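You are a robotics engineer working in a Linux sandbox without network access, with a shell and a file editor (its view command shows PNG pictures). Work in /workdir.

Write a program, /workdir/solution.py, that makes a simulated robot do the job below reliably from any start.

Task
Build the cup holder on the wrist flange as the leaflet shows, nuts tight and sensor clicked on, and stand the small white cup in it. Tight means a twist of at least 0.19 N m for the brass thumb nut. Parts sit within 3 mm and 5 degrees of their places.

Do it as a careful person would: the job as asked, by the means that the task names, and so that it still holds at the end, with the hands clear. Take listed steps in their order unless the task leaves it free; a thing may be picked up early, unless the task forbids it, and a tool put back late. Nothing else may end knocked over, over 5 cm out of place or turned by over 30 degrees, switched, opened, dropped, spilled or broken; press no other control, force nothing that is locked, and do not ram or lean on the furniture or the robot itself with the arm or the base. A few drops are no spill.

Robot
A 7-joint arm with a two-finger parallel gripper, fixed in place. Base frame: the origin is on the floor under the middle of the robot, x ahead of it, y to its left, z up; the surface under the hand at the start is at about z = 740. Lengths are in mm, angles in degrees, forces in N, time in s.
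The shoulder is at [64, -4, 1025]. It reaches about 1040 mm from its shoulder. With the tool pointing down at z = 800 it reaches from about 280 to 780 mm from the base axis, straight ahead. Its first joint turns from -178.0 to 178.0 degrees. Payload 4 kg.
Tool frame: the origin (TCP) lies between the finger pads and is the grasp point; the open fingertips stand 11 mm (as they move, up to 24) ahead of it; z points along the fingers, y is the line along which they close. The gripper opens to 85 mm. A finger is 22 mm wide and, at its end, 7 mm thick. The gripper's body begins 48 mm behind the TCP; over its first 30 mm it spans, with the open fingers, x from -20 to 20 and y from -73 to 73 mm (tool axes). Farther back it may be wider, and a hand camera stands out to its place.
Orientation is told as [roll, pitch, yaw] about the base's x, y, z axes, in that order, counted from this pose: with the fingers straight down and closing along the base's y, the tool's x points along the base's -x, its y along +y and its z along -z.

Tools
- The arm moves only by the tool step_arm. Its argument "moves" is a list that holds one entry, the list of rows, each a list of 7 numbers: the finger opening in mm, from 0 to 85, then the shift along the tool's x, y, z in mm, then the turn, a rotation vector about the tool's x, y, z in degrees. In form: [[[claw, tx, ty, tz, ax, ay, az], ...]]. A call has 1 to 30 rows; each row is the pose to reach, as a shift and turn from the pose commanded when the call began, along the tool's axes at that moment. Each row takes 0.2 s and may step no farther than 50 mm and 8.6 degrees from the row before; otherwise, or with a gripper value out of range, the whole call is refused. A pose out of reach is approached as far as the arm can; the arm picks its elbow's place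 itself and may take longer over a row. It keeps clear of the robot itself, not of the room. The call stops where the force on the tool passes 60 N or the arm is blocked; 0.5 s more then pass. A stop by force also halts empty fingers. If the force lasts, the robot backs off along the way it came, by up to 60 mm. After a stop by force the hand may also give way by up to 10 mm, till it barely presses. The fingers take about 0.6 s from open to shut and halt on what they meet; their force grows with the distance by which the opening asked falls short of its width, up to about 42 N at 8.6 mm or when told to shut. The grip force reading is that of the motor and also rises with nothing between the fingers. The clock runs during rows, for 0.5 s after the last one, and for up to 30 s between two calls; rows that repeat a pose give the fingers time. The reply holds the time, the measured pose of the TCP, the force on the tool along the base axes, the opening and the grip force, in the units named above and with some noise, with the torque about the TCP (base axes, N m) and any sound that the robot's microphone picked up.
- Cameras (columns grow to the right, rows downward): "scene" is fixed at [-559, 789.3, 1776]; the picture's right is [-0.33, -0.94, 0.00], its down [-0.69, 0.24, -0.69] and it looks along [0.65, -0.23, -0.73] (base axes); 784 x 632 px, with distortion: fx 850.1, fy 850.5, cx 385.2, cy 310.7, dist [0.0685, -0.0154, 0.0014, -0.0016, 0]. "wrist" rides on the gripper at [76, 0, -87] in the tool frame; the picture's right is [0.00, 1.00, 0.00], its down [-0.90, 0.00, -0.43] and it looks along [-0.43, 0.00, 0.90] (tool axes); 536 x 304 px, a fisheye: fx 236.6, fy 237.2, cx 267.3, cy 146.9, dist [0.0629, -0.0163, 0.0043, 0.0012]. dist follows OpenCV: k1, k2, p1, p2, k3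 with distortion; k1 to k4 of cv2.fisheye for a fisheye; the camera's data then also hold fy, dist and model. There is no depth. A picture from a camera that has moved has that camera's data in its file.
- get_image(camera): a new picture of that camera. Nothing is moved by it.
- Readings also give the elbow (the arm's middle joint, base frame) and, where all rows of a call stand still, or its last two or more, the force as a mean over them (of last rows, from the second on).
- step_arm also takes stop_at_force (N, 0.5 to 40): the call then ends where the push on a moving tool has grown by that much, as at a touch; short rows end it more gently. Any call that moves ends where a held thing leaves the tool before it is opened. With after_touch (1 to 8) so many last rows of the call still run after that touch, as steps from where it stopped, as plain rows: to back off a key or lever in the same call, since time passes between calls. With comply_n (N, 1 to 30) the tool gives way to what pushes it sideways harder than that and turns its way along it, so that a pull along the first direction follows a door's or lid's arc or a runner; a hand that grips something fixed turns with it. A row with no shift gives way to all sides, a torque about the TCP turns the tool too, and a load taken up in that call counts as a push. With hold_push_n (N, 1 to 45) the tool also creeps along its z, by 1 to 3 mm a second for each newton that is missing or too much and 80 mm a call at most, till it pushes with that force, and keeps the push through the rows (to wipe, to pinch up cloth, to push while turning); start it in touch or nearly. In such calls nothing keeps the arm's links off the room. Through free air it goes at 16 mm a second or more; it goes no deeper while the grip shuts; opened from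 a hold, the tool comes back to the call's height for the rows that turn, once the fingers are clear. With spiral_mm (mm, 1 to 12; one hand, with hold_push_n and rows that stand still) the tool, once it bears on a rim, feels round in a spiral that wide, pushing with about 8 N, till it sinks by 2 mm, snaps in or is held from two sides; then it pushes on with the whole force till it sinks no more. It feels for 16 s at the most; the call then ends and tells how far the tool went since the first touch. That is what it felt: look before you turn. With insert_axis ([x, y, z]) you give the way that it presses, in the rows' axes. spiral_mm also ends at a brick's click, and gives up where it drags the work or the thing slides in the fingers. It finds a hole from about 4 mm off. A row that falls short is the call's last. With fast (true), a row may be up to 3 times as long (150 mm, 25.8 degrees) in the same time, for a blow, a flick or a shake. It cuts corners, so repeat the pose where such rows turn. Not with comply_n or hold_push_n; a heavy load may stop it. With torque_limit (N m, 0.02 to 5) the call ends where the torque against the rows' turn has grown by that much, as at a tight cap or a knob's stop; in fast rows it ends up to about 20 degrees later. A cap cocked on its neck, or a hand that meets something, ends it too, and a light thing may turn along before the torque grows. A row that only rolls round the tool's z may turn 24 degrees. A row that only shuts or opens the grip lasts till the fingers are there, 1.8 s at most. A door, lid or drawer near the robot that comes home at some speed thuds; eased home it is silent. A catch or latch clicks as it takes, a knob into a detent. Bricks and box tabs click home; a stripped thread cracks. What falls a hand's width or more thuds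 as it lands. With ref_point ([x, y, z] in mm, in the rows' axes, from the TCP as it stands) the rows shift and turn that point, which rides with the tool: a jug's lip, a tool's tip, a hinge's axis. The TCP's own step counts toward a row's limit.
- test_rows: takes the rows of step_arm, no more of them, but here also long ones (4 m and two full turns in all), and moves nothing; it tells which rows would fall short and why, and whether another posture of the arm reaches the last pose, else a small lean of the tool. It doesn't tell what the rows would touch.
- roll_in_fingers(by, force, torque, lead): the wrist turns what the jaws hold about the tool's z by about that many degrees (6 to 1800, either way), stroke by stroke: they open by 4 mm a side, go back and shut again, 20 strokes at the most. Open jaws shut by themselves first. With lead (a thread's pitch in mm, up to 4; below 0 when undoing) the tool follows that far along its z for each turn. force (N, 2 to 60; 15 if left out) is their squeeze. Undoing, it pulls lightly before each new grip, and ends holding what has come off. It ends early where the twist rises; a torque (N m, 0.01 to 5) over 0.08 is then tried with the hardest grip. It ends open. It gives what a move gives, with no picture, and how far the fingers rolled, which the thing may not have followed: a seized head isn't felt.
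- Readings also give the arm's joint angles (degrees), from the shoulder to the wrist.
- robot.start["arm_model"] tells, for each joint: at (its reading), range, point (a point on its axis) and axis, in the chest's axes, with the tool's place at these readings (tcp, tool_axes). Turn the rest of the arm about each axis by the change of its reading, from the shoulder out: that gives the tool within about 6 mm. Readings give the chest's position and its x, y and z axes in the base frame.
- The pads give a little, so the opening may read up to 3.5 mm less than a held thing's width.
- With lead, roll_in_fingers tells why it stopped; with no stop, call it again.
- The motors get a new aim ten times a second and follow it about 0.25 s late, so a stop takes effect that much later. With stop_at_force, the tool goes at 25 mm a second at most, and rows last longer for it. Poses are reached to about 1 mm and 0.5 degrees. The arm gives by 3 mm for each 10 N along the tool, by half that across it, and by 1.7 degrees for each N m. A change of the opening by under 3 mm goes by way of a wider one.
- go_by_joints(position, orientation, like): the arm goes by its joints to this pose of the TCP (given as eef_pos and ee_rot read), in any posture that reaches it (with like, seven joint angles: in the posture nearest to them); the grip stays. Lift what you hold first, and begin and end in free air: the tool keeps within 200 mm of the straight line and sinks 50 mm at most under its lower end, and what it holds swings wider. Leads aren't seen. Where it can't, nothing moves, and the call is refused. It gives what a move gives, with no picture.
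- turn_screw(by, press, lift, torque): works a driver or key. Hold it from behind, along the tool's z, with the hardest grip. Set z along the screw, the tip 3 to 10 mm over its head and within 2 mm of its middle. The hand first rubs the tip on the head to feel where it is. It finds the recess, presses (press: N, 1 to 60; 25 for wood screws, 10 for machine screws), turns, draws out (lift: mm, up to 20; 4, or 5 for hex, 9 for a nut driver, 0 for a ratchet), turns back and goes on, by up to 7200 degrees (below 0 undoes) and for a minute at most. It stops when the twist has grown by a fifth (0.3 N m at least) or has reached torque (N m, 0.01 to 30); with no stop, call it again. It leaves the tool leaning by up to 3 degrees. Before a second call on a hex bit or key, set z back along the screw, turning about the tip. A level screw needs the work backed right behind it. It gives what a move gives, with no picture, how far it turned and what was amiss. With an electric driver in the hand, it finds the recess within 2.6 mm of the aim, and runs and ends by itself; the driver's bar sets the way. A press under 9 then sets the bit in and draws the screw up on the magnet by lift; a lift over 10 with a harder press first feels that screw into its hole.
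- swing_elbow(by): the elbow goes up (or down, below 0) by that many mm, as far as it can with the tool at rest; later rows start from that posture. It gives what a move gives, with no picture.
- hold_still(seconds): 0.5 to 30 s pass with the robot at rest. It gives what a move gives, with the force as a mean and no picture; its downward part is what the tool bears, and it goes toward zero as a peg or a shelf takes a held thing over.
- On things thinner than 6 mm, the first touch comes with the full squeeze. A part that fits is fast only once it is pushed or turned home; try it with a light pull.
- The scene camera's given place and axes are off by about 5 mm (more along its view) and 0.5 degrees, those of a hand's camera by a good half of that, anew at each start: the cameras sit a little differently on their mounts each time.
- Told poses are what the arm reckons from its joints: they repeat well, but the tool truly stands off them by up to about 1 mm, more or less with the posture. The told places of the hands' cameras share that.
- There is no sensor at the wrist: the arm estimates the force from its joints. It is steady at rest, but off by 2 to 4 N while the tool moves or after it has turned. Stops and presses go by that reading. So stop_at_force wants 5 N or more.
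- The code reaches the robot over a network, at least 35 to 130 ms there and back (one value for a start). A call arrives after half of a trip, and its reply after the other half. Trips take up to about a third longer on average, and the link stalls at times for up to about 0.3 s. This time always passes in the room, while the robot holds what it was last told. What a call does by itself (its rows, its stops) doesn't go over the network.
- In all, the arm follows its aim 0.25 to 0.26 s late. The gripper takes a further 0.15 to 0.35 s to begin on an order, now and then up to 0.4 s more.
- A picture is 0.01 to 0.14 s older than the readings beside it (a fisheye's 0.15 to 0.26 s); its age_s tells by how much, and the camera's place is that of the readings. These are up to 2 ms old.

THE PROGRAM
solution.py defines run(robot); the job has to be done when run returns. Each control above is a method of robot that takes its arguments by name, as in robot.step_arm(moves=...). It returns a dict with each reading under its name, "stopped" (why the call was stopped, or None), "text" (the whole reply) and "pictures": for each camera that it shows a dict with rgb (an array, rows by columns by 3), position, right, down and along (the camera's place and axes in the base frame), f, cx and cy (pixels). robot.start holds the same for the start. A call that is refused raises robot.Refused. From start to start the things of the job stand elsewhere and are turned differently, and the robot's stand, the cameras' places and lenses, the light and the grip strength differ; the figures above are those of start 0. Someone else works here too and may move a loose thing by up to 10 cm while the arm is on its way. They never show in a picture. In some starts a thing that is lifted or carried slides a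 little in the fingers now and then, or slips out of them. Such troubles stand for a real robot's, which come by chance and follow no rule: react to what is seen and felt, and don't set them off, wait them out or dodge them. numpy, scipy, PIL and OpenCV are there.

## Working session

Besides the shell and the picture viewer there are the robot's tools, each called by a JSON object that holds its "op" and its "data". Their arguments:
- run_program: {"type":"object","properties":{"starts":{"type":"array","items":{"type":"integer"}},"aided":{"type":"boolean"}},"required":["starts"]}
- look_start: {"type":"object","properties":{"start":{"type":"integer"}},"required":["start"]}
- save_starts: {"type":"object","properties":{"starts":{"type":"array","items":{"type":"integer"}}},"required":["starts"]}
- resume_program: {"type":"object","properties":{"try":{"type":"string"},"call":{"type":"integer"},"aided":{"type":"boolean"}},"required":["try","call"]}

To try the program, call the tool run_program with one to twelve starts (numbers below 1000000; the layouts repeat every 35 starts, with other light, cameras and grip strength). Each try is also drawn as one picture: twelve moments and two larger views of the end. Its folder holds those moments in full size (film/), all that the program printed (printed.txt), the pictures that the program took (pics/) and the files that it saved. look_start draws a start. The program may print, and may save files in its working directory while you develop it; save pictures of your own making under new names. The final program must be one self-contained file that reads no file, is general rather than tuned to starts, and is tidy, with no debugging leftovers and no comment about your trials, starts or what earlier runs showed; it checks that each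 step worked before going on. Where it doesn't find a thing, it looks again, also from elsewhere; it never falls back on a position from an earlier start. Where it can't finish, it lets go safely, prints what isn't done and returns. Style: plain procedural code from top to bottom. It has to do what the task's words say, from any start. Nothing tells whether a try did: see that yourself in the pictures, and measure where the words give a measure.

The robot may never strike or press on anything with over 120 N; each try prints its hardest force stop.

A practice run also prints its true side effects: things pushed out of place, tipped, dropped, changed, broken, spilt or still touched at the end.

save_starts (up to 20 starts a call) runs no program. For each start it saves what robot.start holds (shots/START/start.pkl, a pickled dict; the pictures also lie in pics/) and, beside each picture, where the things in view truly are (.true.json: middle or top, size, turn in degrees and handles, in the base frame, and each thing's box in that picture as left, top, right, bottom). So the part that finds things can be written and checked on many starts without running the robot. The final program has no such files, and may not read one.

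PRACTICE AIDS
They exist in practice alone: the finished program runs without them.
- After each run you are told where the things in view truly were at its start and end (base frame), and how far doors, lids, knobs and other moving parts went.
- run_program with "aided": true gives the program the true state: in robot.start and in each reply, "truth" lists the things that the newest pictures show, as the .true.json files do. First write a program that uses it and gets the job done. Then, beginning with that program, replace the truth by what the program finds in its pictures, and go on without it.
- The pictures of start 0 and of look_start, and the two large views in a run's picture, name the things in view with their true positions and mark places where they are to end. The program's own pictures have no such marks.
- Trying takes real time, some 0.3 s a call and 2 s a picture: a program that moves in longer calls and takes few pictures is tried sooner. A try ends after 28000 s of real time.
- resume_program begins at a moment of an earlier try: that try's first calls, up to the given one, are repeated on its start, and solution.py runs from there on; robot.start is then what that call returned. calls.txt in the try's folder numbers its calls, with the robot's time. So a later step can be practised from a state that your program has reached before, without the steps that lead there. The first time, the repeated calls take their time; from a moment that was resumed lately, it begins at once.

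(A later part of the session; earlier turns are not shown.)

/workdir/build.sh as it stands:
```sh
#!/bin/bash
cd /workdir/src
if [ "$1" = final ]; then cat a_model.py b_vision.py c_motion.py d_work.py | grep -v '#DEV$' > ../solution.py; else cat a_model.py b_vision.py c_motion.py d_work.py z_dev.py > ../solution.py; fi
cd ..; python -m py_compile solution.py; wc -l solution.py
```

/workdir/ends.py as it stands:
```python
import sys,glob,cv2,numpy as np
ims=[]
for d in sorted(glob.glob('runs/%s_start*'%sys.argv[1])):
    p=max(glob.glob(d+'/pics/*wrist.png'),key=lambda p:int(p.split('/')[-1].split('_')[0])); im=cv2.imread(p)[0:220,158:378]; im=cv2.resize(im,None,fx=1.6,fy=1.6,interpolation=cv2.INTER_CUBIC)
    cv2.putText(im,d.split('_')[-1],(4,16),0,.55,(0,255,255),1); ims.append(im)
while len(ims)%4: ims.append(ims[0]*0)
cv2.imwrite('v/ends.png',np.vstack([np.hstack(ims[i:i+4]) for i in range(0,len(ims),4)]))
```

```bash
cd /workdir && ./build.sh final; python lint.py | grep -v shadows; cp solution.py final_036.py; diff final_035.py final_036.py; cat solution.py | head -700
```

```text
1380 solution.py
unused top set()
long []
767c767,768
<     """Fits a thing at its known roll. Gives its pose and the share of its edges that agree."""
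---
>     """Fits a thing at its known roll. Gives its pose and the share of its edges that agree.
>     The two edges of the cup's thin rim are easily mixed up, so it is fitted from all round."""
772c773,775
<         return fit(EDGES[kind], views, pose, slack, screens(floor))[::2]
---
>         starts = [pose] + [pose + upright(*shift) for shift in ring(2.5, 0, n=5) if kind == 'cup']
>         return max((fit(EDGES[kind], views, start, slack, screens(floor))[::2] for start in starts),
>                    key=lambda fitted: fitted[1])
"""Builds the cup holder on the tool stand's flange and stands the cup in it.

Lengths are in mm, angles in degrees. A pose is (x, y, z, roll, pitch, yaw) in the base frame. A thing's
origin is the middle of its underside; the hand's is the TCP, with all angles 0 when it points down.
"""
import itertools
import re

import cv2
import numpy as np
from scipy.optimize import least_squares
from scipy.spatial import cKDTree
from scipy.spatial.transform import Rotation

TABLE = 740.0  # height of the table
TIGHT = 0.19  # twist of a tight nut, in N m
SWING = 95  # bearing beyond which the arm comes near the mast on its own stand
DOWN = np.diag([-1.0, 1.0, -1.0])
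UP = np.array([0.0, 0.0, 1.0])

state = {}
places = {}
mounted = []
doubtful = set()


# ---------------------------------------------------------------- geometry

def axes(pose):
    (ca, cb, cc), (sa, sb, sc) = heading(pose[3:]).tolist()
    return np.array([[cb * cc, sa * sb * cc - ca * sc, ca * sb * cc + sa * sc],
                     [cb * sc, sa * sb * sc + ca * cc, ca * sb * sc - sa * cc],
                     [-sb, sa * cb, ca * cb]])


def pose_of(point, matrix):
    angles = np.arctan2([matrix[2, 1], -matrix[2, 0], matrix[1, 0]],
                        [matrix[2, 2], np.hypot(matrix[0, 0], matrix[1, 0]), matrix[0, 0]])
    return np.concatenate([point, np.degrees(angles)])


def put(pose, points):
    return np.asarray(points) @ axes(pose).T + pose[:3]


def compose(pose, local):
    return pose_of(put(pose, local[:3]), axes(pose) @ axes(local))


def inverse(pose):
    return pose_of(-axes(pose).T @ pose[:3], axes(pose).T)


def upright(x, y, z, yaw=0.0):
    return np.array([x, y, z, 0, 0, yaw], float)


def raised(pose, height):
    return pose + upright(0, 0, height)


def heading(angle):
    return np.array([np.cos(np.radians(angle)), np.sin(np.radians(angle))])


def bearing(vector):
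    return np.degrees(np.arctan2(vector[1], vector[0]))


def wrap(angle):
    return (angle + 180) % 360 - 180


def apart(a, b):
    return np.hypot(a[0] - b[0], a[1] - b[1])


def ring(radius, z, x=0.0, y=0.0, n=24):
    return np.c_[(radius * heading(np.arange(n) * 360 / n)).T + [x, y], np.full(n, z)]


def line(start, end, n):
    return np.linspace(start, end, 2 * n + 1)[1::2]


def frame(half_x, half_y, z, n=8):
    corners = [(half_x, -half_y, z), (half_x, half_y, z), (-half_x, half_y, z), (-half_x, -half_y, z)]
    return np.vstack([line(corners[i - 1], corners[i], n) for i in range(4)])


def slab(x0, x1, y0, y1, z, gap=6):
    xs, ys = (np.linspace(a, b, int((b - a) / gap) + 2) for a, b in ((x0, x1), (y0, y1)))
    return np.array(list(itertools.product(xs, ys, [z])))


def disc(radius, z, x=0.0):
    return np.vstack([ring(r, z, x, n=int(r * 1.5) + 6) for r in np.arange(radius, 0, -7)])


def lathe(profile):
    """Points on the skin of a round thing."""
    corners = np.array([(1, profile[0][1])] + profile + [(1, profile[-1][1])], float)
    steps = np.vstack([np.linspace(a, b, int(apart(a, b) / 7) + 2)[1:] for a, b in zip(corners, corners[1:])])
    return np.vstack([ring(radius, z, n=4 * int(radius / 3 + 1)) for radius, z in steps])


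def on_board(points):
    """Points of the leaflet's leaning board, given across it and up it."""
    points = np.asarray(points, float)
    return points[:, :1] * [1, 0, 0] + points[:, 1:2] * [0, 0.454, 0.891]


# ---------------------------------------------------------------- models of the things
# An edge sample is: point, tangent, a face's normal, and the range of that normal's cosine to the
# line of sight in which the edge shows.

def edge(points, tangents, normals=UP, shows=(0.05, 2)):
    return np.hstack([points] + [np.broadcast_to(a, (len(points), len(np.atleast_2d(a)[0])))
                                 for a in (tangents, normals, shows)])


def rim(radius, z, x=0.0, y=0.0, n=32):
    return edge(ring(radius, z, x, y, n), np.cross(UP, ring(1, 0, n=n)))


def foot(radius, z, x=0.0, n=32):
    return edge(ring(radius, z, x, n=n), np.cross(UP, ring(1, 0, n=n)), ring(1, 0, n=n), (0.15, 2))


def flanks(radius, heights):
    return np.vstack([edge(ring(radius, z, n=72), UP, ring(1, 0, n=72), (-0.045, 0.045)) for z in heights])


def round_edges(profile):
    """The edges of a round thing, for a view from any side."""
    samples = []
    for a, b in zip(profile, profile[1:]):
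        for radius, z in (a, b):
            n = int(radius) + 10
            normals = ring(b[1] - a[1], a[0] - b[0], n=n) / apart(a, b)
            samples.append(edge(ring(radius, z, n=n), np.cross(UP, ring(1, 0, n=n)), normals, (0.15, 2)))
        if b[1] > a[1] + 3:
            samples += [flanks(radius, [z]) for radius, z in line(a, b, int(apart(a, b) / 3))]
    return np.vstack(samples)


def ledge(start, end, top, bottom=None, n=8):
    """A straight upper edge, with the thing to its left, and the edge at its foot."""
    along = np.r_[np.subtract(end, start), 0] / apart(start, end)
    samples = edge(line((*start, top), (*end, top), n), along)
    if bottom is None:
        return samples
    return np.vstack([samples, edge(line((*start, bottom), (*end, bottom), n), along, np.cross(along, UP), (0.15, 2))])


def ledges(half_x, half_y, top, bottom=None, n=10, corner=4):
    x, y, u, v = half_x, half_y, half_x - corner, half_y - corner
    sides = [((x, -v), (x, v)), ((u, y), (-u, y)), ((-x, v), (-x, -v)), ((-u, -y), (u, -y))]
    return np.vstack([ledge(a, b, top, bottom, n) for a, b in sides])


ARM_EDGES = np.vstack([
    ledges(28, 42, 12, 0), rim(6.5, 12, n=16), rim(3.4, 12, y=30, n=12), rim(3.4, 12, y=-30, n=12),
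    rim(35, 8, 92, n=40), rim(27.25, 8, 92, n=40), foot(35, 0, 92)])
ARM_EDGES = ARM_EDGES[(abs(ARM_EDGES[:, 0] - 44) > 17) | (abs(ARM_EDGES[:, 1]) > 14)]

EDGES = {
    'stand': np.vstack([rim(45, 80, n=64), rim(6.25, 80), ledges(60, 60, 7.5, n=14)]),
    'pin': np.vstack([rim(4.8, 40, n=20), foot(5.6, 0.5, n=20), flanks(5.9, (5, 11, 17, 23, 29, 35))]),
    'spacer': np.vstack([ledges(42, 28, 12, 0), rim(6.6, 12, n=16), rim(3.5, 12, 30, n=12), rim(3.5, 12, -30, n=12)]),
    'arm': ARM_EDGES,
    'nut': np.vstack([rim(12.25, 14.6), rim(3, 14.6, n=16), foot(12.25, 4.6)]),
    'sensor': np.vstack([rim(7, 22, n=20), foot(8, 0, n=20), flanks(8, (4, 8, 12, 16))]),
    'liner': np.vstack([rim(29.8, 24, n=40), rim(23.5, 24, n=40)]),
    'cup': np.vstack([rim(28.5, 54.5, n=40), rim(26.25, 54.7, n=48)]),
}

HOLES = np.vstack([ring(3, 12, -30, n=4), ring(6, 12, n=4), ring(3, 12, 30, n=4)])
BETWEEN_HOLES = np.vstack([line((x, -20, 12), (x, 20, 12), 5) for x in (-17, 17)])

# How a thing looks: (cue, weight, points at which the cue is read).
LOOKS = {
    'stand': [('edge', 0.7, ring(45, 80, n=32)), ('edge', 0.7, frame(60, 60, 7)), ('edge', 0.3, ring(6, 80, n=8)),
              ('edge', 0.2, line((-28, -51, 7), (28, -51, 7), 8)), ('edge', -0.8, ring(18, 80, n=12)),
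              ('edge', -0.8, frame(72, 72, 7))],
    'leaflet': [('light', 1, on_board(line((-200, 9), (200, 9), 16))),
                ('light', -1, line((-200, -12, 8), (200, -12, 8), 16)),
                ('light', 1, on_board(list(itertools.product((-203, 203), (9, 60, 120))))),
                ('light', -1, on_board(list(itertools.product((-220, 220), (9, 60, 120))))),
                ('edge', 1, on_board(line((-200, 60), (200, 60), 24))),
                ('edge', -1, line((-200, -20, 8), (200, -20, 8), 16))],
    'block': [('edge', 1, frame(25, 25, 16, 5)), ('edge', 0.3, ring(6, 16, n=8)),
              ('edge', -0.7, ring(16, 16, n=12)), ('edge', -0.7, frame(36, 36, 16, 5))],
    'arm': [('cream', 0.4, frame(21, 36, 10, 5)), ('cream', 0.4, ring(31, 10, 92, n=16)),
            ('cream', -0.25, ring(19, 10, 92, n=10)), ('cream', -0.25, ring(43, 10, 92, n=16)[np.r_[0:7, 10:16]]),
            ('cream', -0.3, frame(36, 50, 10, 4)),
            ('edge', 0.3, HOLES[:, [1, 0, 2]]), ('edge', -0.5, BETWEEN_HOLES[:, [1, 0, 2]])],
    'spacer': [('dark', 0.7, frame(36, 22, 12, 6)), ('dark', -0.7, frame(54, 40, 12, 6)),
               ('edge', 0.3, frame(42, 28, 12, 6)), ('edge', -0.3, frame(54, 40, 12, 6)),
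               ('edge', 0.5, HOLES), ('edge', -0.7, BETWEEN_HOLES)],
    'cup': [('cream', 0.6, ring(17, 60, n=12)), ('cream', 0.4, ring(7, 72, n=6)), ('cream', -1, ring(36, 54, n=16)),
            ('edge', 0.6, ring(27, 54)), ('edge', -0.6, ring(38, 54))],
    'liner': [('blue', 1, ring(27, 24)), ('blue', -1, ring(39, 24))],
    'nut': [('gleam', 1.2, ring(8, 14, n=12)), ('gleam', -0.4, ring(18, 8, n=16)), ('brass', -1, ring(18, 8, n=16)),
            ('brass', -0.2, ring(1, 14, n=1))],
    'sensor': [('orange', 0.5, ring(4, 8, n=6)), ('orange', 0.5, ring(5, 18, n=6)), ('orange', -1, ring(16, 8, n=12))],
    'pin': [('brass', 1, np.vstack([ring(2, z, n=4) for z in (8, 18, 34)])), ('brass', -1.6, ring(12, 18, n=16))],
}
YAWS = {'spacer': range(0, 180, 5), 'arm': range(0, 360, 4), 'block': range(0, 90, 6)}

# The round parts: the outline as (radius, height), the rolls at which they can rest, upright first, and
# the cue that shows them when they lie.
PROFILES = {'pin': [(4.8, 0), (6, 1.2), (6, 38.8), (4.8, 40)],
            'nut': [(3, 0), (6, 0), (6, 4.6), (12.25, 4.6), (12.25, 14.6), (3, 14.6)],
            'sensor': [(3, 0), (8, 0), (8, 21.5), (3, 21.5)],
            'liner': [(10, 0), (26, 0), (26.6, 14), (29.8, 14), (29.8, 24), (23.5, 24)],
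            'cup': [(19.5, 0), (27, 53), (28.5, 53), (28.5, 54.5), (24, 55), (17, 68), (2, 81)]}
ROLLS = {'pin': (0, 90), 'nut': (0, 90, 180), 'sensor': (0, 90, 180), 'liner': (0, 78, 180), 'cup': (0, 81, 131)}
COLOURS = {'pin': 'gleam', 'nut': 'gleam', 'sensor': 'orange', 'liner': 'blue', 'cup': 'pale'}
FALLEN_EDGES = {kind: round_edges([corner for corner in PROFILES[kind] if corner[1] < 55]) for kind in PROFILES}

# The surfaces that the hand has to keep clear of.
SOLIDS = {
    'stand': np.vstack([slab(-60, 60, -60, 60, 8), ring(72, 11, n=8)[1::2], ring(28, 40), ring(45, 68, n=48),
                        disc(45, 80)]
                       + [ring(3, z, y=y, n=4) for y in (-30, 30) for z in (98, 117)]),
    'leaflet': on_board(slab(-215, 215, 0, 300, 0, 16)),
    'block': slab(-25, 25, -25, 25, 16),
    'arm': np.vstack([slab(-28, 28, -42, 42, 12), slab(28, 60, -12, 12, 12), ring(35, 8, 92, n=40),
                      ring(28, 8, 92, n=32), ring(35, 0, 92, n=40), ring(2, 20, 44.5, n=4)]),
    'spacer': np.vstack([slab(-42, 42, -28, 28, 12), frame(42, 28, 0)]),
    **{kind: lathe(profile) for kind, profile in PROFILES.items()},
}


def kind_of(name):
    return name.split()[-1]


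def solid(name):
    return put(places[name], SOLIDS[kind_of(name)])


def floor_of(kind, pose):
    return put(pose, SOLIDS[kind])[:, 2].min()


def resting(kind, point, roll, yaw):
    """The pose of a thing that rests at that roll, on a level through the point."""
    pose = np.array([*point[:3], roll, 0, yaw], float)
    return raised(pose, point[2] - floor_of(kind, pose))


def roll_of(name, pose=None):
    roll = (places[name] if pose is None else pose)[3]
    return min(ROLLS.get(kind_of(name), [0]), key=lambda rest: abs(wrap(roll - rest)))


def middle(kind, pose):
    return put(pose, PROFILES[kind][-1][1] / 2 * UP)


def turned(kind, pose, roll, yaw):
    """The pose of a round thing that rests in the same place at another roll and yaw."""
    other = resting(kind, floor_of(kind, pose) * UP, roll, yaw)
    return other + upright(*(middle(kind, pose) - middle(kind, other))[:2], 0)


def lying_look(kind):
    """How a round part looks from above when it lies: its own colour within its outline, and none round it."""
    radii, heights = np.transpose(PROFILES[kind])
    along = line(0, heights[-1], 6)
    widths = np.interp(along, heights, radii)
    gap = 4 + radii.max() / 4
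    inner = [(side * width, 0, z) for width, z in zip(widths, along) for side in (-0.6, 0.6)]
    outer = [(side * (width + gap), 0, z) for width, z in zip(widths, along) for side in (-1, 1)]
    outer += [(side * radii.max(), 0, z) for z in (-gap, heights[-1] + gap) for side in (-0.5, 0, 0.5)]
    rest = resting(kind, (0, 0, 0), ROLLS[kind][1], 0)
    return [(COLOURS[kind], weight, put(rest, points) * [1, 1, 0] + round(rest[2]) * UP)
            for weight, points in ((1, inner), (-1.2, outer))]


def fingertip(opening):
    """How far the fingertips stand ahead of the TCP."""
    return np.sqrt(56.7 ** 2 - (opening / 2 - 5.4) ** 2) - 32.2


def finger_boxes(opening):
    """The pad, its joint and the links of one finger, as (low corner, high corner) in tool axes."""
    tip, y = fingertip(opening), opening / 2
    outer = max(y + 31, 67)
    return np.array([[(-11, y, tip - 38), (11, y + 8, tip)],
                     [(-14, y, tip - 55), (14, y + 31, tip - 38)],
                     [(-20, y - 5, tip - 72), (20, (y + 31 + outer) / 2, tip - 53)],
                     [(-20, 0, -104), (20, outer, min(tip - 72, -48))]])


# Half of the gripper's body, its socket, the camera with its bracket and housing, and the wrist.
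HAND_BOXES = np.array([[(-38, 0, -220), (38, 38, -103)], [(-54, 0, -122), (0, 18, -84)],
                       [(62, 0, -116), (98, 14, -83)], [(0, 0, -128), (70, 10, -105)],
                       [(0, 0, -165), (77, 50, -142)], [(-55, 0, -370), (55, 55, -220)]], float)


# ---------------------------------------------------------------- vision

def camera(view, mount=None):
    """Place and axes of the wrist camera, corrected for the way it sits on its mount."""
    mount = state['mount'] if mount is None else mount
    matrix = view['axes'] @ Rotation.from_rotvec(mount[3:], degrees=True).as_matrix()
    return view['position'] + view['axes'] @ mount[:3], matrix


def project(view, points, mount=None):
    position, matrix = camera(view, mount)
    local = (points - position) @ matrix
    radius = np.hypot(local[..., 0], local[..., 1]) + 1e-9
    angle = np.minimum(np.arctan2(radius, local[..., 2]), 1.5)
    scale = angle * np.polyval([*view['dist'][::-1], 1], angle ** 2) / radius
    return local[..., :2] * scale[..., None] * [view['f'], view['fy']] + [view['cx'], view['cy']]


def sample(image, pixels):
    pixels = np.atleast_2d(pixels).astype(np.float32)
    return cv2.remap(image, np.atleast_2d(pixels[..., 0]), np.atleast_2d(pixels[..., 1]), cv2.INTER_LINEAR)


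def make_view(picture, pose, opening):
< truncated lines 342-392 >
...."""
    coarse = (np.arange(size // 4) * 4 + 1.5) * step
    points = np.dstack(np.meshgrid(origin[0] + coarse, origin[1] + coarse) + (np.full((len(coarse),) * 2, z),))
    total, weight = 0, 0.02
    for view, sight in zip(views, sights):
        pixels = cv2.resize(project(view, points).astype(np.float32), (size, size))
        nearness = (350 / np.linalg.norm(points - view['position'], axis=2)) ** 4
        share = sample(sight, pixels) * cv2.resize(nearness.astype(np.float32), (size, size))
        total, weight = total + share * sample(cues(view)[cue], pixels), weight + share
    return total / weight


def search(looks, views, centre, half, hiding=(), taken=np.zeros((0, 3)), yaws=(0,)):
    """The pose round the centre and on its level that has the looks most, and how much so (about 0 to 1).
    It keeps off the taken points."""
    span = max(abs(points[:, :2]).max() for _, _, points in looks)
    step = 2 if span < 45 else 3 if span < 150 else 5
    margin, inner = int(span * 1.42 / step) + 3, int(half / step / 2) * 4 + 4
    size = (inner + 2 * margin + 3) // 4 * 4
    corner = np.array(centre[:2]) - inner // 2 * step
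    sights = [open_sight(view, hiding) for view in views]
    layers = {(cue, z): mosaic(views, sights, cue, corner - margin * step, size, step, centre[2] + z)
              for cue, z in {(cue, z) for cue, _, points in looks for z in points[:, 2]}}
    barred = np.zeros((inner, inner), np.float32)
    for cell in np.rint((taken[abs(taken[:, 2] - centre[2] - 43) < 40, :2] - corner) / step).astype(int).tolist():
        cv2.circle(barred, cell, round(6 / step), 9, -1)
    best = (-9, None)
    for yaw in yaws:
        score = -barred
        for cue, weight, points in looks:
            cells = np.rint(put(upright(0, 0, 0, yaw), points)[:, :2] / step).astype(int) + margin
            score = score + weight / len(points) * sum(layers[cue, z][j:j + inner, i:i + inner]
                                                       for (i, j), z in zip(cells, points[:, 2]))
        j, i = np.unravel_index(np.argmax(cv2.GaussianBlur(score, (0, 0), 0.8)), score.shape)
        if score[j, i] > best[0]:
            best = (score[j, i], upright(*(corner + step * np.array([i, j])), centre[2], yaw))
    return best[1], best[0]


def find_edges(view, sight, samples, pose, mount, reach):
    """For the edge samples in sight: their points, the nearest picture edge, its normal and a weight."""
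    points, matrix = put(pose, samples[:, :3]), axes(pose)
    ray = camera(view, mount)[0] - points
    ray = ray @ matrix / np.linalg.norm(ray, axis=1, keepdims=True)
    across = np.linalg.norm(np.cross(ray, samples[:, 3:6]), axis=1) + 1e-9
    facing = (samples[:, 6:9] * ray).sum(1) / across
    pixels = project(view, points, mount)
    shown = (across > 0.15) & (facing > samples[:, 9]) & (facing < samples[:, 10]) & (sample(sight, pixels)[0] > 0.9)
    along = project(view, points + 0.1 * samples[:, 3:6] @ matrix.T, mount) - pixels
    along /= np.linalg.norm(along, axis=1, keepdims=True) + 1e-9
    normal = along[:, ::-1] * [1, -1]
    offsets = np.arange(-reach - 1, reach + 1.01, 0.25)
    profile = sum(sample(view['rgb'], (pixels + k * along)[:, None] + offsets[:, None] * normal[:, None])
                  for k in (-1, 0, 1)) / 3
    slope = np.linalg.norm(profile[:, 6:] - profile[:, :-6], axis=2)
    before, here, after, offsets = slope[:, :-2], slope[:, 1:-1], slope[:, 2:], offsets[4:-4]
    peaks = here * (here >= before) * (here > after)
    pick = np.arange(len(points)), np.argmax(peaks * np.exp(-0.5 * (offsets / reach) ** 2), axis=1)
    bend = before[pick] - 2 * here[pick] + after[pick] - 1e-6
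    offset = offsets[pick[1]] + 0.25 * np.clip(0.5 * (before[pick] - after[pick]) / bend, -1, 1)
    found = pixels + offset[:, None] * normal
    return samples[shown, :3], found[shown], normal[shown], ramp(peaks[pick], 6, 36)[shown] ** 0.5


def fit(samples, views, pose, slack, hiding=(), reaches=(4, 3, 2, 1.5, 1.5), mount_slack=np.zeros(6)):
    """Moves a model onto the pictures' edges. The slack tells how free each number of its pose is, in
    its own axes. Gives the pose, the camera's mount and the share of the edges in sight that agree."""
    slack = np.r_[slack, mount_slack].astype(float)
    sights = [open_sight(view, hiding) for view in views]

    def unpack(values):
        change = np.zeros(12)
        change[slack > 0] = values
        return compose(pose, change[:6]), state['mount'] + change[6:]

    def misses(values):
        moved, mount = unpack(values)
        return np.concatenate([((project(view, put(moved, points), mount) - pixels) * normal).sum(1) * weight
                               for view, (points, pixels, normal, weight) in zip(views, found)])

    def costs(values):
        scaled = misses(values) / (reach / 4)
        return np.r_[np.sign(scaled) * np.sqrt(np.log1p(scaled ** 2)) * reach / 4, 0.7 * values / slack[slack > 0]]

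    values = np.zeros(np.count_nonzero(slack))
    for reach in reaches:
        found = [find_edges(view, sight, samples, *unpack(values), reach) for view, sight in zip(views, sights)]
        values = least_squares(costs, values, max_nfev=8).x
    weights = np.concatenate([f[3] for f in found])
    agree = (weights > 0.3) & (abs(misses(values)) < 0.7 * weights)
    return *unpack(values), agree.sum() / max(len(agree), 12)


def table_colour(views, centre):
    points = put(upright(*centre[:2], TABLE), slab(-200, 200, -200, 200, 0, 8))
    pixels = [project(view, points) for view in views]
    colours = [sample(view['rgb'], at)[0][sample(open_sight(view), at)[0] > 0.9] for view, at in zip(views, pixels)]
    return np.median(np.vstack(colours), axis=0) + 2


# ---------------------------------------------------------------- motion

class Trouble(Exception):
    """A step did not work as it should."""


class Impasse(Trouble):
    """A trouble that a new attempt seldom mends."""


def hand():
    return np.r_[state['reading']['eef_pos'], state['reading']['ee_rot']]


def near(a, b, distance, angle):
    return np.linalg.norm(a[:3] - b[:3]) < distance and abs(wrap(a[3:] - b[3:])).max() < angle


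def note(reply, aim=None):
    """Keeps the reply, and follows the pose that the arm was last told, which rows count from."""
    state['reading'] = reply
    if aim is None or not near(aim, hand(), 2, 2):
        state['aim'], state['free moves'] = hand(), 0
    else:
        state['free moves'] += 1
        state['aim'] = compose(aim, compose(inverse(aim), hand()) * max(1 / state['free moves'], 0.15))
    return reply


def rows_for(poses):
    rows, last = [], np.zeros(3)
    for pose in poses:
        step = compose(inverse(state['aim']), pose)
        turn = Rotation.from_matrix(axes(step)).as_rotvec(degrees=True)
        last = turn if np.linalg.norm(turn - last) < 180 else turn * (1 - 360 / np.linalg.norm(turn))
        rows.append(np.r_[state['opening'], DOWN @ step[:3], DOWN @ last].tolist())
    return [rows]


def follow(poses, **options):
    """Runs through the poses. Gives True where a touch ended the move early."""
    for first in range(0, len(poses), 20):
        chunk = poses[first:first + 20]
        reply = state['robot'].step_arm(moves=rows_for(chunk), **options)
        note(reply, None if reply['stopped'] else chunk[-1])
        check_hold()
        if reply['stopped'] and options:
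            return True
        if reply['stopped'] or 'out of reach' in reply['text'] and not near(hand(), chunk[-1], 3, 2):
            raise Trouble('the arm did not get through (%s)' % (reply['stopped'] or 'out of reach'))
    return False


def between(start, end, pace):
    turn = Rotation.from_matrix(axes(start).T @ axes(end)).as_rotvec()
    count = int(max(np.linalg.norm(end[:3] - start[:3]) / pace, np.degrees(np.linalg.norm(turn)) / 8)) + 1
    return [pose_of(start[:3] + share * (end - start)[:3], axes(start) @ Rotation.from_rotvec(share * turn).as_matrix())
            for share in np.arange(1, count + 1) / count]


def move(*poses, pace=30):
    starts = (state['aim'],) + poses
    follow([row for start, end in zip(starts, poses) for row in between(start, end, pace)])


def feel(pose, pace=2.5, force=6):
    """Goes slowly to the pose. Gives True where the hand touched something first."""
    return follow(between(state['aim'], pose, pace), stop_at_force=force)


def press(force):
    """Bears straight down with that force, feeling round for the way in."""
    note(state['robot'].step_arm(moves=rows_for([state['aim']] * 8), hold_push_n=force, spiral_mm=3))
    check_hold()


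def grip(opening):
    """Sets the fingers and gives the width that they come to."""
    state['opening'] = opening
    return note(state['robot'].step_arm(moves=rows_for([state['aim']] * 2)), state['aim'])['width']


def check_hold():
    if state['held'] and (state['reading']['width'] < state['held']['width'] - 2.5
                          or 'left' in str(state['reading']['stopped'])):
        name, state['held'] = state['held']['name'], None
        places[name] = upright(*hand()[:2], TABLE)
        doubtful.add(name)
        raise Trouble('the %s slipped out of the fingers' % name)


def look():
    note(state['robot'].hold_still(seconds=0.5), state['aim'])
    reply = state['robot'].get_image(camera='wrist')
    return make_view(reply['pictures']['wrist'], hand(), state['reading']['width'])


def backed(pose, distance):
    """The hand's pose, drawn back along its fingers."""
    return compose(pose, upright(0, 0, distance))


def safe_height():
    """The TCP's height at which the fingers and what they hold pass over everything."""
    top = max(TABLE + 150, places['cup'][2] + 105 if 'cup' in places else 0)
    held = state['held']
    return top + max(27, np.linalg.norm(held['pose'][[1, 2]]) + 5 if held else 0)


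def over(pose):
    return raised(pose, max(safe_height() - pose[2], 0))


def from_shoulder(pose):
    offset = pose[:2] - state['shoulder'][:2]
    return np.hypot(*offset), bearing(offset)


def posture(pose):
    """With the elbow up: the wrist's radius, its distance from the shoulder, and the last two joints' angles."""
    wrist = backed(pose, 309.5)
    (radius, azimuth), height = from_shoulder(wrist), wrist[2] - state['shoulder'][2]
    stretch = np.hypot(radius, height)
    bend = np.degrees(np.arccos(np.clip((stretch ** 2 + 314 ** 2 - 421 ** 2) / (2 * 314 * stretch), -1, 1)))
    level, upward = heading(bearing([radius, height]) - bend)
    forearm = np.r_[level * heading(azimuth), upward] @ axes(pose)
    return radius, stretch, np.degrees(np.arccos(-forearm[2])), wrap(180 - bearing(forearm))


def flat_roll(pose):
    """The last joint's angle with the hand hanging straight down at the pose's place and yaw."""
    return wrap(180 + pose[5] - from_shoulder(pose)[1])


def arm_strain(pose):
    """How awkward the pose and the one over it are for the arm; infinite where they are beyond it."""
    radii, stretches, bends, rolls = np.transpose([posture(pose), posture(over(pose))])
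    rolls = np.r_[rolls, flat_roll(pose)]
    stretch, roll = stretches.max(), abs(rolls).max()
    if stretch > 728 or radii.min() < 230 or bends.max() > 114 or roll > 168 or np.ptp(rolls) > 90:
        return np.inf
    excesses = np.array([roll - 140, stretch - 700, bends.max() - 104, 2 * (32 - bends.min())])
    return roll / 10 + excesses.clip(0).sum()


def route(target):
    """Poses that swing the hand round the shoulder to the target, near enough to pass the leaflet,
    and turn it the way that the last joint has room for. A part is carried at half the pace."""
    start, pace = state['aim'], 20 if state['held'] else 40
    (radius, azimuth), (end_radius, end_azimuth) = from_shoulder(start), from_shoulder(target)
    swing, joint = wrap(end_azimuth - azimuth), state['reading']['joint angles'][6]
    turn = swing + flat_roll(target) - joint - wrap(flat_roll(start) - joint)
    first = np.r_[radius, azimuth, start[2:]]
    last = np.r_[end_radius, azimuth + swing, target[2:5], start[5] + turn]
    stops = [first, last]
    if abs(swing) > 8 or abs(turn) > 60 and max(abs(start[4]), abs(target[4])) > 5:
        stops[1:1] = [np.r_[min(stop[0], 620), stop[1:3], 0, 0, stop[5]] for stop in stops]
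    poses = []
    for a, b in zip(stops, stops[1:]):
        change = abs(b - a)
        length = np.linalg.norm([change[0], np.radians(change[1]) * max(a[0], b[0]), change[2]])
        for stop in np.linspace(a, b, int(max(length / pace, np.linalg.norm(change[3:]) / 8) + 0.99) + 1)[1:]:
            poses.append(np.r_[state['shoulder'][:2] + stop[0] * heading(stop[1]), stop[2:]])
    return poses + [target]


def in_reach(poses):
    few = poses[:-1][::max(3, len(poses) // 25 + 1)] + poses[-1:]
    reply = state['robot'].test_rows(moves=rows_for(few))
    return 'fall short' not in reply['text']


def go_elbow_up(target):
    joints = [from_shoulder(target)[1], 30, 0, 70, 0, 80, flat_roll(target)]
    try:
        reply = state['robot'].go_by_joints(position=target[:3].tolist(), orientation=wrap(target[3:]).tolist(),
                                            like=[float(angle) for angle in joints])
    except state['robot'].Refused as refusal:
        raise Trouble('the arm finds no way (%s)' % refusal)
    state['free moves'] = 9
    if note(reply, target)['stopped']:
        raise Trouble('the arm did not get through (%s)' % reply['stopped'])
    check_hold()


def rise():
    if state['aim'][2] < safe_height() - 3:
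        move(over(state['aim']))


def travel(target):
    rise()
    if abs(state['reading']['joint angles'][2]) > 40:
        note(state['robot'].swing_elbow(by=300), state['aim'])
        check_hold()
    if not in_reach(route(target)):
        high = [upright(*(state['shoulder'][:2] + np.clip(radius, 330, 560) * heading(azimuth)), TABLE + 260, pose[5])
                for pose in (state['aim'], target) for radius, azimuth in [from_shoulder(pose)]]
        if in_reach(route(high[0])):
            follow(route(high[0]))
        go_elbow_up(high[1])
        if not in_reach(route(target)):
            go_elbow_up(target)
    follow(route(target))


# ---------------------------------------------------------------- finding the things

LOOSE = ['arm', 'spacer', 'liner', 'cup', 'block', 'first nut', 'second nut', 'sensor', 'pin']
SURE = {'arm': 0.75, 'spacer': 0.68, 'liner': 0.5, 'cup': 0.8, 'block': 0.5, 'nut': 0.55, 'sensor': 0.45, 'pin': 0.45}


def screens(floor):
    """The things that can hide a part on that level."""
    return ['leaflet'] + (['stand'] + mounted if floor < TABLE + 30 else [])


def sweep(radius=540):
    """Pictures of the whole work area from above, along an arc that keeps the arm clear of its own stand."""
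    views = []
    for offset in (-5, 10, 25, 40, -20, -35, -50):
        azimuth = min(bearing(state['centre']), SWING - 43) + offset
        pose = np.r_[radius * heading(azimuth), TABLE + 320, 0, 12, azimuth - 90]
```

{"op": "run_program", "data": {"starts": [282,287,288,289,292,296,297,299,303,309,311,314], "aided": false}}

```text
start 282: the program ran to its end; ended at 758 s after 267 calls; force stops 0; side effects: none; picture: runs/036_start282/film.png
truly, at the start (base frame, mm): brass centring pin middle [360.0, 172.0, 760.0], turned -179.0 degrees; black spacer plate middle [377.0, 590.0, 746.0], turned 123.0 degrees; beige ring arm middle [187.0, 637.0, 750.0], turned -116.0 degrees; blue ring liner middle [220.0, 399.0, 752.0], turned -14.0 degrees; small white vanilla cup middle [452.0, 410.0, 781.0], turned 1.0 degrees; brass thumb nut middle [467.0, 294.0, 747.0], turned -36.0 degrees; brass thumb nut middle [613.0, 280.0, 747.0], turned 152.0 degrees; orange cup sensor middle [355.0, 285.0, 751.0], turned 15.0 degrees; steel pin block middle [156.0, 467.0, 748.0], turned -45.0 degrees
truly, at the end (base frame, mm): brass centring pin middle [382.0, 467.0, 828.0], turned -165.0 degrees; black spacer plate middle [382.0, 467.0, 826.0], turned 135.0 degrees; beige ring arm middle [417.0, 432.0, 842.0], turned -45.0 degrees; blue ring liner middle [447.0, 403.0, 838.0], turned 46.0 degrees; small white vanilla cup middle [448.0, 402.0, 870.0], turned 137.0 degrees; brass thumb nut middle [403.0, 488.0, 851.0], turned -53.0 degrees; brass thumb nut middle [361.0, 445.0, 851.0], turned 147.0 degrees; orange cup sensor middle [413.0, 436.0, 856.0], turned 105.0 degrees; leaflet middle [583.0, 656.0, 873.0], turned -51.0 degrees; steel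 pin block middle [156.0, 467.0, 748.0], turned -45.0 degrees
The cup holder is built and the cup stands in it.

start 287: the program ran to its end; ended at 744 s after 282 calls; force stops 0; side effects: none; picture: runs/036_start287/film.png
truly, at the start (base frame, mm): brass centring pin middle [92.0, 596.0, 760.0], turned -10.0 degrees; black spacer plate middle [230.0, 513.0, 746.0], turned -164.0 degrees; beige ring arm middle [237.0, 701.0, 750.0], turned -43.0 degrees; blue ring liner middle [448.0, 172.0, 752.0], turned -16.0 degrees; small white vanilla cup middle [467.0, 363.0, 781.0], turned -40.0 degrees; brass thumb nut middle [438.0, 541.0, 747.0], turned 165.0 degrees; brass thumb nut middle [371.0, 512.0, 747.0], turned 54.0 degrees; orange cup sensor middle [496.0, 302.0, 751.0], turned 72.0 degrees; steel pin block middle [191.0, 431.0, 748.0], turned -45.0 degrees
truly, at the end (base frame, mm): brass centring pin middle [417.0, 432.0, 828.0], turned -55.0 degrees; black spacer plate middle [417.0, 432.0, 826.0], turned 135.0 degrees; beige ring arm middle [452.0, 396.0, 842.0], turned -45.0 degrees; blue ring liner middle [482.0, 367.0, 838.0], turned 89.0 degrees; small white vanilla cup middle [481.0, 367.0, 870.0], turned 126.0 degrees; brass thumb nut middle [438.0, 453.0, 851.0], turned 126.0 degrees; brass thumb nut middle [396.0, 410.0, 851.0], turned -46.0 degrees; orange cup sensor middle [449.0, 400.0, 856.0], turned 117.0 degrees; leaflet middle [607.0, 642.0, 873.0], turned -44.0 degrees; steel pin block middle [191.0, 431.0, 748.0], turned -45.0 degrees
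The cup holder is built and the cup stands in it.

start 288: the program ran to its end; ended at 831 s after 263 calls; force stops 0; side effects: none; picture: runs/036_start288/film.png
truly, at the start (base frame, mm): brass centring pin middle [608.0, 158.0, 760.0], turned 75.0 degrees; black spacer plate middle [421.0, 506.0, 746.0], turned -88.0 degrees; beige ring arm middle [670.0, 458.0, 750.0], turned 122.0 degrees; blue ring liner middle [389.0, 49.0, 752.0], turned -112.0 degrees; small white vanilla cup middle [586.0, 38.0, 781.0], turned 122.0 degrees; brass thumb nut middle [317.0, 33.0, 747.0], turned -91.0 degrees; brass thumb nut middle [411.0, 230.0, 747.0], turned -91.0 degrees; orange cup sensor middle [563.0, -163.0, 751.0], turned 114.0 degrees; steel pin block middle [340.0, 320.0, 748.0], turned -90.0 degrees
truly, at the end (base frame, mm): brass centring pin middle [500.0, 160.0, 828.0], turned 60.0 degrees; black spacer plate middle [500.0, 160.0, 826.0], turned -90.0 degrees; beige ring arm middle [500.0, 111.0, 842.0], turned -90.0 degrees; blue ring liner middle [500.0, 68.0, 838.0], turned -35.0 degrees; small white vanilla cup middle [501.0, 68.0, 870.0], turned -169.0 degrees; brass thumb nut middle [470.0, 160.0, 851.0], turned -121.0 degrees; brass thumb nut middle [530.0, 160.0, 851.0], turned -113.0 degrees; orange cup sensor middle [500.0, 116.0, 856.0], turned -141.0 degrees; leaflet middle [799.0, 24.0, 873.0], turned -94.0 degrees; steel pin block middle [340.0, 320.0, 748.0], turned -90.0 degrees
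The cup holder is built and the cup stands in it.

start 289: the program ran to its end; ended at 708 s after 254 calls; force stops 0; side effects: none; picture: runs/036_start289/film.png
truly, at the start (base frame, mm): brass centring pin middle [104.0, 651.0, 760.0], turned 156.0 degrees; black spacer plate middle [87.0, 535.0, 746.0], turned -130.0 degrees; beige ring arm middle [250.0, 587.0, 750.0], turned 143.0 degrees; blue ring liner middle [372.0, 165.0, 752.0], turned 32.0 degrees; small white vanilla cup middle [492.0, 361.0, 781.0], turned 91.0 degrees; brass thumb nut middle [263.0, 329.0, 747.0], turned 86.0 degrees; brass thumb nut middle [429.0, 495.0, 747.0], turned 52.0 degrees; orange cup sensor middle [147.0, 350.0, 751.0], turned -61.0 degrees; steel pin block middle [120.0, 431.0, 748.0], turned -45.0 degrees
truly, at the end (base frame, mm): brass centring pin middle [347.0, 431.0, 828.0], turned 111.0 degrees; black spacer plate middle [347.0, 431.0, 826.0], turned 135.0 degrees; beige ring arm middle [381.0, 396.0, 842.0], turned -45.0 degrees; blue ring liner middle [412.0, 367.0, 838.0], turned 138.0 degrees; small white vanilla cup middle [411.0, 367.0, 870.0], turned -163.0 degrees; brass thumb nut middle [325.0, 410.0, 851.0], turned 90.0 degrees; brass thumb nut middle [368.0, 453.0, 851.0], turned 11.0 degrees; orange cup sensor middle [378.0, 400.0, 856.0], turned -1.0 degrees; leaflet middle [507.0, 644.0, 873.0], turned -47.0 degrees; steel pin block middle [120.0, 431.0, 748.0], turned -45.0 degrees
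The cup holder is built and the cup stands in it.

start 292: the program ran to its end; ended at 731 s after 269 calls; force stops 0; side effects: none; picture: runs/036_start292/film.png
truly, at the start (base frame, mm): brass centring pin middle [129.0, 411.0, 760.0], turned 100.0 degrees; black spacer plate middle [126.0, 562.0, 746.0], turned -101.0 degrees; beige ring arm middle [337.0, 568.0, 750.0], turned -19.0 degrees; blue ring liner middle [564.0, 420.0, 752.0], turned -43.0 degrees; small white vanilla cup middle [562.0, 296.0, 781.0], turned 118.0 degrees; brass thumb nut middle [434.0, 108.0, 747.0], turned 77.0 degrees; brass thumb nut middle [116.0, 452.0, 747.0], turned 41.0 degrees; orange cup sensor middle [489.0, 402.0, 751.0], turned 116.0 degrees; steel pin block middle [191.0, 431.0, 748.0], turned -45.0 degrees
truly, at the end (base frame, mm): brass centring pin middle [417.0, 432.0, 828.0], turned 71.0 degrees; black spacer plate middle [417.0, 432.0, 826.0], turned -45.0 degrees; beige ring arm middle [452.0, 397.0, 842.0], turned -45.0 degrees; blue ring liner middle [483.0, 367.0, 838.0], turned 47.0 degrees; small white vanilla cup middle [482.0, 367.0, 870.0], turned -123.0 degrees; brass thumb nut middle [396.0, 410.0, 851.0], turned 78.0 degrees; brass thumb nut middle [438.0, 453.0, 851.0], turned -29.0 degrees; orange cup sensor middle [448.0, 401.0, 856.0], turned -102.0 degrees; leaflet middle [572.0, 673.0, 873.0], turned -38.0 degrees; steel pin block middle [191.0, 431.0, 748.0], turned -45.0 degrees
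The cup holder is built and the cup stands in it.

start 296: the program ran to its end; ended at 762 s after 291 calls; force stops 0; side effects: none; picture: runs/036_start296/film.png
truly, at the start (base frame, mm): brass centring pin middle [254.0, 741.0, 760.0], turned 113.0 degrees; black spacer plate middle [5.0, 526.0, 746.0], turned -135.0 degrees; beige ring arm middle [262.0, 586.0, 750.0], turned 34.0 degrees; blue ring liner middle [384.0, 183.0, 752.0], turned 79.0 degrees; small white vanilla cup middle [491.0, 249.0, 781.0], turned -65.0 degrees; brass thumb nut middle [280.0, 376.0, 747.0], turned -135.0 degrees; brass thumb nut middle [492.0, 90.0, 747.0], turned -121.0 degrees; orange cup sensor middle [411.0, 261.0, 751.0], turned -64.0 degrees
truly, at the end (base frame, mm): brass centring pin middle [347.0, 431.0, 828.0], turned 124.0 degrees; black spacer plate middle [346.0, 431.0, 826.0], turned 135.0 degrees; beige ring arm middle [382.0, 396.0, 842.0], turned -45.0 degrees; blue ring liner middle [412.0, 366.0, 838.0], turned -176.0 degrees; small white vanilla cup middle [411.0, 366.0, 870.0], turned 6.0 degrees; brass thumb nut middle [368.0, 453.0, 851.0], turned -178.0 degrees; brass thumb nut middle [325.0, 410.0, 851.0], turned -120.0 degrees; orange cup sensor middle [378.0, 400.0, 856.0], turned -34.0 degrees; leaflet middle [521.0, 672.0, 873.0], turned -46.0 degrees; steel pin block middle [120.0, 431.0, 748.0], turned -45.0 degrees
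The cup holder is built and the cup stands in it.

start 297: the program ran to its end; ended at 952 s after 400 calls; force stops 0; side effects: none; picture: runs/036_start297/film.png
truly, at the start (base frame, mm): brass centring pin middle [141.0, 614.0, 760.0], turned -35.0 degrees; black spacer plate middle [54.0, 549.0, 746.0], turned 173.0 degrees; beige ring arm middle [315.0, 628.0, 750.0], turned -49.0 degrees; blue ring liner middle [300.0, 272.0, 752.0], turned 34.0 degrees; small white vanilla cup middle [490.0, 321.0, 781.0], turned -109.0 degrees; brass thumb nut middle [284.0, 518.0, 747.0], turned 122.0 degrees; brass thumb nut middle [610.0, 218.0, 747.0], turned -44.0 degrees; orange cup sensor middle [429.0, 393.0, 751.0], turned 74.0 degrees; steel pin block middle [120.0, 431.0, 748.0], turned -45.0 degrees
truly, at the end (base frame, mm): brass centring pin middle [346.0, 431.0, 828.0], turned 60.0 degrees; black spacer plate middle [346.0, 432.0, 826.0], turned 135.0 degrees; beige ring arm middle [381.0, 397.0, 842.0], turned -45.0 degrees; blue ring liner middle [411.0, 367.0, 838.0], turned 124.0 degrees; small white vanilla cup middle [411.0, 367.0, 870.0], turned 11.0 degrees; brass thumb nut middle [325.0, 410.0, 851.0], turned 47.0 degrees; brass thumb nut middle [368.0, 453.0, 851.0], turned -56.0 degrees; orange cup sensor middle [377.0, 401.0, 856.0], turned -132.0 degrees; leaflet middle [641.0, 474.0, 873.0], turned -44.0 degrees; steel pin block middle [120.0, 431.0, 748.0], turned -45.0 degrees
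Trying again: the pin slipped out of the fingers
Trying again: the spacer slipped out of the fingers
Trying again: the sensor slipped out of the fingers
The cup holder is built and the cup stands in it.

start 299: the program ran to its end; ended at 735 s after 281 calls; force stops 0; side effects: none; picture: runs/036_start299/film.png
truly, at the start (base frame, mm): brass centring pin middle [480.0, 373.0, 760.0], turned -115.0 degrees; black spacer plate middle [283.0, 469.0, 746.0], turned 100.0 degrees; beige ring arm middle [262.0, 679.0, 750.0], turned 122.0 degrees; blue ring liner middle [479.0, 153.0, 752.0], turned -131.0 degrees; small white vanilla cup middle [605.0, 363.0, 781.0], turned 44.0 degrees; brass thumb nut middle [541.0, 275.0, 747.0], turned 120.0 degrees; brass thumb nut middle [673.0, 191.0, 747.0], turned 8.0 degrees; orange cup sensor middle [451.0, 331.0, 751.0], turned 103.0 degrees
truly, at the end (base frame, mm): brass centring pin middle [417.0, 431.0, 828.0], turned -54.0 degrees; black spacer plate middle [418.0, 432.0, 826.0], turned 135.0 degrees; beige ring arm middle [453.0, 396.0, 842.0], turned -45.0 degrees; blue ring liner middle [484.0, 366.0, 838.0], turned -26.0 degrees; small white vanilla cup middle [482.0, 366.0, 870.0], turned 148.0 degrees; brass thumb nut middle [438.0, 453.0, 851.0], turned 54.0 degrees; brass thumb nut middle [396.0, 410.0, 851.0], turned 1.0 degrees; orange cup sensor middle [449.0, 400.0, 856.0], turned -88.0 degrees; leaflet middle [700.0, 559.0, 873.0], turned -39.0 degrees; steel pin block middle [191.0, 431.0, 748.0], turned -45.0 degrees
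The cup holder is built and the cup stands in it.

start 303: the program ran to its end; ended at 1028 s after 399 calls; force stops 0; side effects: none; picture: runs/036_start303/film.png
truly, at the start (base frame, mm): brass centring pin middle [238.0, 492.0, 760.0], turned 99.0 degrees; black spacer plate middle [23.0, 654.0, 746.0], turned 103.0 degrees; beige ring arm middle [288.0, 724.0, 750.0], turned -140.0 degrees; blue ring liner middle [359.0, 343.0, 752.0], turned -68.0 degrees; small white vanilla cup middle [374.0, 212.0, 781.0], turned 132.0 degrees; brass thumb nut middle [470.0, 372.0, 747.0], turned 67.0 degrees; brass thumb nut middle [546.0, 380.0, 747.0], turned 74.0 degrees; orange cup sensor middle [285.0, 593.0, 751.0], turned 66.0 degrees; steel pin block middle [156.0, 467.0, 748.0], turned -45.0 degrees
truly, at the end (base frame, mm): brass centring pin middle [382.0, 467.0, 828.0], turned -134.0 degrees; black spacer plate middle [382.0, 466.0, 826.0], turned 135.0 degrees; beige ring arm middle [417.0, 432.0, 842.0], turned -45.0 degrees; blue ring liner middle [447.0, 402.0, 838.0], turned 15.0 degrees; small white vanilla cup middle [447.0, 401.0, 870.0], turned -138.0 degrees; brass thumb nut middle [403.0, 488.0, 851.0], turned 9.0 degrees; brass thumb nut middle [361.0, 445.0, 851.0], turned 82.0 degrees; orange cup sensor middle [413.0, 436.0, 856.0], turned 141.0 degrees; leaflet middle [625.0, 501.0, 873.0], turned -45.0 degrees; steel pin block middle [156.0, 467.0, 748.0], turned -45.0 degrees
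Trying again: the pin slipped out of the fingers
Trying again: the liner slipped out of the fingers
The cup holder is built and the cup stands in it.

start 309: the program ran to its end; ended at 722 s after 272 calls; force stops 0; side effects: none; picture: runs/036_start309/film.png
truly, at the start (base frame, mm): brass centring pin middle [293.0, 171.0, 760.0], turned 176.0 degrees; black spacer plate middle [54.0, 660.0, 746.0], turned -69.0 degrees; beige ring arm middle [227.0, 552.0, 750.0], turned 54.0 degrees; blue ring liner middle [448.0, 371.0, 752.0], turned 171.0 degrees; small white vanilla cup middle [403.0, 98.0, 781.0], turned 18.0 degrees; brass thumb nut middle [72.0, 366.0, 747.0], turned -67.0 degrees; brass thumb nut middle [500.0, 213.0, 747.0], turned -67.0 degrees; orange cup sensor middle [505.0, 272.0, 751.0], turned 105.0 degrees; steel pin block middle [85.0, 467.0, 748.0], turned -45.0 degrees
truly, at the end (base frame, mm): brass centring pin middle [311.0, 467.0, 828.0], turned -169.0 degrees; black spacer plate middle [312.0, 467.0, 826.0], turned -45.0 degrees; beige ring arm middle [347.0, 431.0, 842.0], turned -45.0 degrees; blue ring liner middle [377.0, 402.0, 838.0], turned 172.0 degrees; small white vanilla cup middle [376.0, 402.0, 870.0], turned 139.0 degrees; brass thumb nut middle [290.0, 445.0, 851.0], turned -149.0 degrees; brass thumb nut middle [332.0, 488.0, 851.0], turned -87.0 degrees; orange cup sensor middle [343.0, 435.0, 856.0], turned -150.0 degrees; leaflet middle [564.0, 639.0, 873.0], turned -45.0 degrees; steel pin block middle [85.0, 467.0, 748.0], turned -45.0 degrees
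The cup holder is built and the cup stands in it.

start 311: the program ran to its end; ended at 812 s after 325 calls; force stops 0; side effects: none; picture: runs/036_start311/film.png
truly, at the start (base frame, mm): brass centring pin middle [507.0, 282.0, 760.0], turned -42.0 degrees; black spacer plate middle [710.0, 299.0, 746.0], turned -87.0 degrees; beige ring arm middle [541.0, 459.0, 750.0], turned -72.0 degrees; blue ring liner middle [819.0, 116.0, 752.0], turned -166.0 degrees; small white vanilla cup middle [837.0, -42.0, 781.0], turned -93.0 degrees; brass thumb nut middle [701.0, 73.0, 747.0], turned 167.0 degrees; brass thumb nut middle [581.0, 115.0, 747.0], turned 85.0 degrees; orange cup sensor middle [611.0, 319.0, 751.0], turned -75.0 degrees
truly, at the end (base frame, mm): brass centring pin middle [665.0, 184.0, 828.0], turned -28.0 degrees; black spacer plate middle [664.0, 183.0, 826.0], turned -45.0 degrees; beige ring arm middle [700.0, 148.0, 842.0], turned -45.0 degrees; blue ring liner middle [730.0, 118.0, 838.0], turned 58.0 degrees; small white vanilla cup middle [730.0, 118.0, 870.0], turned -3.0 degrees; brass thumb nut middle [643.0, 163.0, 851.0], turned 126.0 degrees; brass thumb nut middle [686.0, 205.0, 851.0], turned 92.0 degrees; orange cup sensor middle [696.0, 152.0, 856.0], turned 30.0 degrees; leaflet middle [952.0, 318.0, 873.0], turned -45.0 degrees; steel pin block middle [438.0, 184.0, 748.0], turned -45.0 degrees
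The cup holder is built and the cup stands in it.

start 314: the program ran to its end; ended at 798 s after 295 calls; force stops 0; side effects: none; picture: runs/036_start314/film.png
truly, at the start (base frame, mm): brass centring pin middle [191.0, 588.0, 760.0], turned 10.0 degrees; black spacer plate middle [312.0, 607.0, 746.0], turned -174.0 degrees; beige ring arm middle [305.0, 769.0, 750.0], turned 49.0 degrees; blue ring liner middle [332.0, 376.0, 752.0], turned -148.0 degrees; small white vanilla cup middle [480.0, 335.0, 781.0], turned -150.0 degrees; brass thumb nut middle [342.0, 473.0, 747.0], turned -3.0 degrees; brass thumb nut middle [198.0, 664.0, 747.0], turned 124.0 degrees; orange cup sensor middle [516.0, 502.0, 751.0], turned 20.0 degrees; steel pin block middle [226.0, 537.0, 748.0], turned -45.0 degrees
truly, at the end (base frame, mm): brass centring pin middle [452.0, 537.0, 828.0], turned -20.0 degrees; black spacer plate middle [452.0, 537.0, 826.0], turned 135.0 degrees; beige ring arm middle [487.0, 502.0, 842.0], turned -45.0 degrees; blue ring liner middle [518.0, 472.0, 838.0], turned -74.0 degrees; small white vanilla cup middle [518.0, 472.0, 870.0], turned -59.0 degrees; brass thumb nut middle [474.0, 559.0, 851.0], turned -38.0 degrees; brass thumb nut middle [431.0, 516.0, 851.0], turned 72.0 degrees; orange cup sensor middle [484.0, 506.0, 856.0], turned 170.0 degrees; leaflet middle [603.0, 616.0, 873.0], turned -42.0 degrees; steel pin block middle [226.0, 537.0, 748.0], turned -45.0 degrees
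The cup holder is built and the cup stands in it.
```

```bash
cd /workdir && cmp solution.py final_036.py && echo same && python rolls.py 036; python ends.py 036; cat runs/036_start311/printed.txt; cat rolls.py
```

```text
same
036_start282 153:62s 154:72s 155:49s 164:14s 185:63s 186:72s 187:63s 188:14s 198:12s
036_start287 169:63s 170:72s 171:49s 180:14s 201:62s 202:72s 203:40s 213:13s
036_start288 149:63s 150:72s 151:62s 152:12s 162:49s 183:63s 184:72s 185:75s 194:12s
036_start289 136:62s 137:72s 138:49s 147:12s 171:65s 172:72s 173:41s 184:12s
036_start292 153:63s 154:73s 155:49s 164:12s 189:63s 190:72s 191:49s 200:13s
036_start296 152:62s 153:72s 154:49s 163:12s 185:63s 186:72s 187:49s 196:12s
036_start297 263:63s 264:72s 265:50s 274:12s 295:63s 296:72s 297:49s 306:28s
036_start299 167:62s 168:72s 169:49s 178:12s 200:62s 201:72s 202:40s 212:12s
036_start303 253:63s 254:72s 255:49s 264:64s 273:28s 294:63s 295:59s 296:70s 305:32s
036_start309 155:63s 156:72s 157:49s 166:12s 190:64s 191:59s 192:54s 203:13s
036_start311 189:63s 190:72s 191:40s 201:12s 222:63s 223:72s 224:40s 234:13s
036_start314 182:62s 183:72s 184:52s 193:13s 214:63s 215:59s 216:64s 225:36s
The cup holder is built and the cup stands in it.
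import sys,glob
for d in sorted(glob.glob('runs/%s_start*'%sys.argv[1])):
    L=[l.split() for l in open(d+'/calls.txt')]
    out=[]
    for a,b in zip(L,L[1:]):
        if b[3].startswith('roll'): out.append('%s:%.0fs'%(b[0],float(b[1])-float(a[1])))
    print(d[5:],' '.join(out))
```

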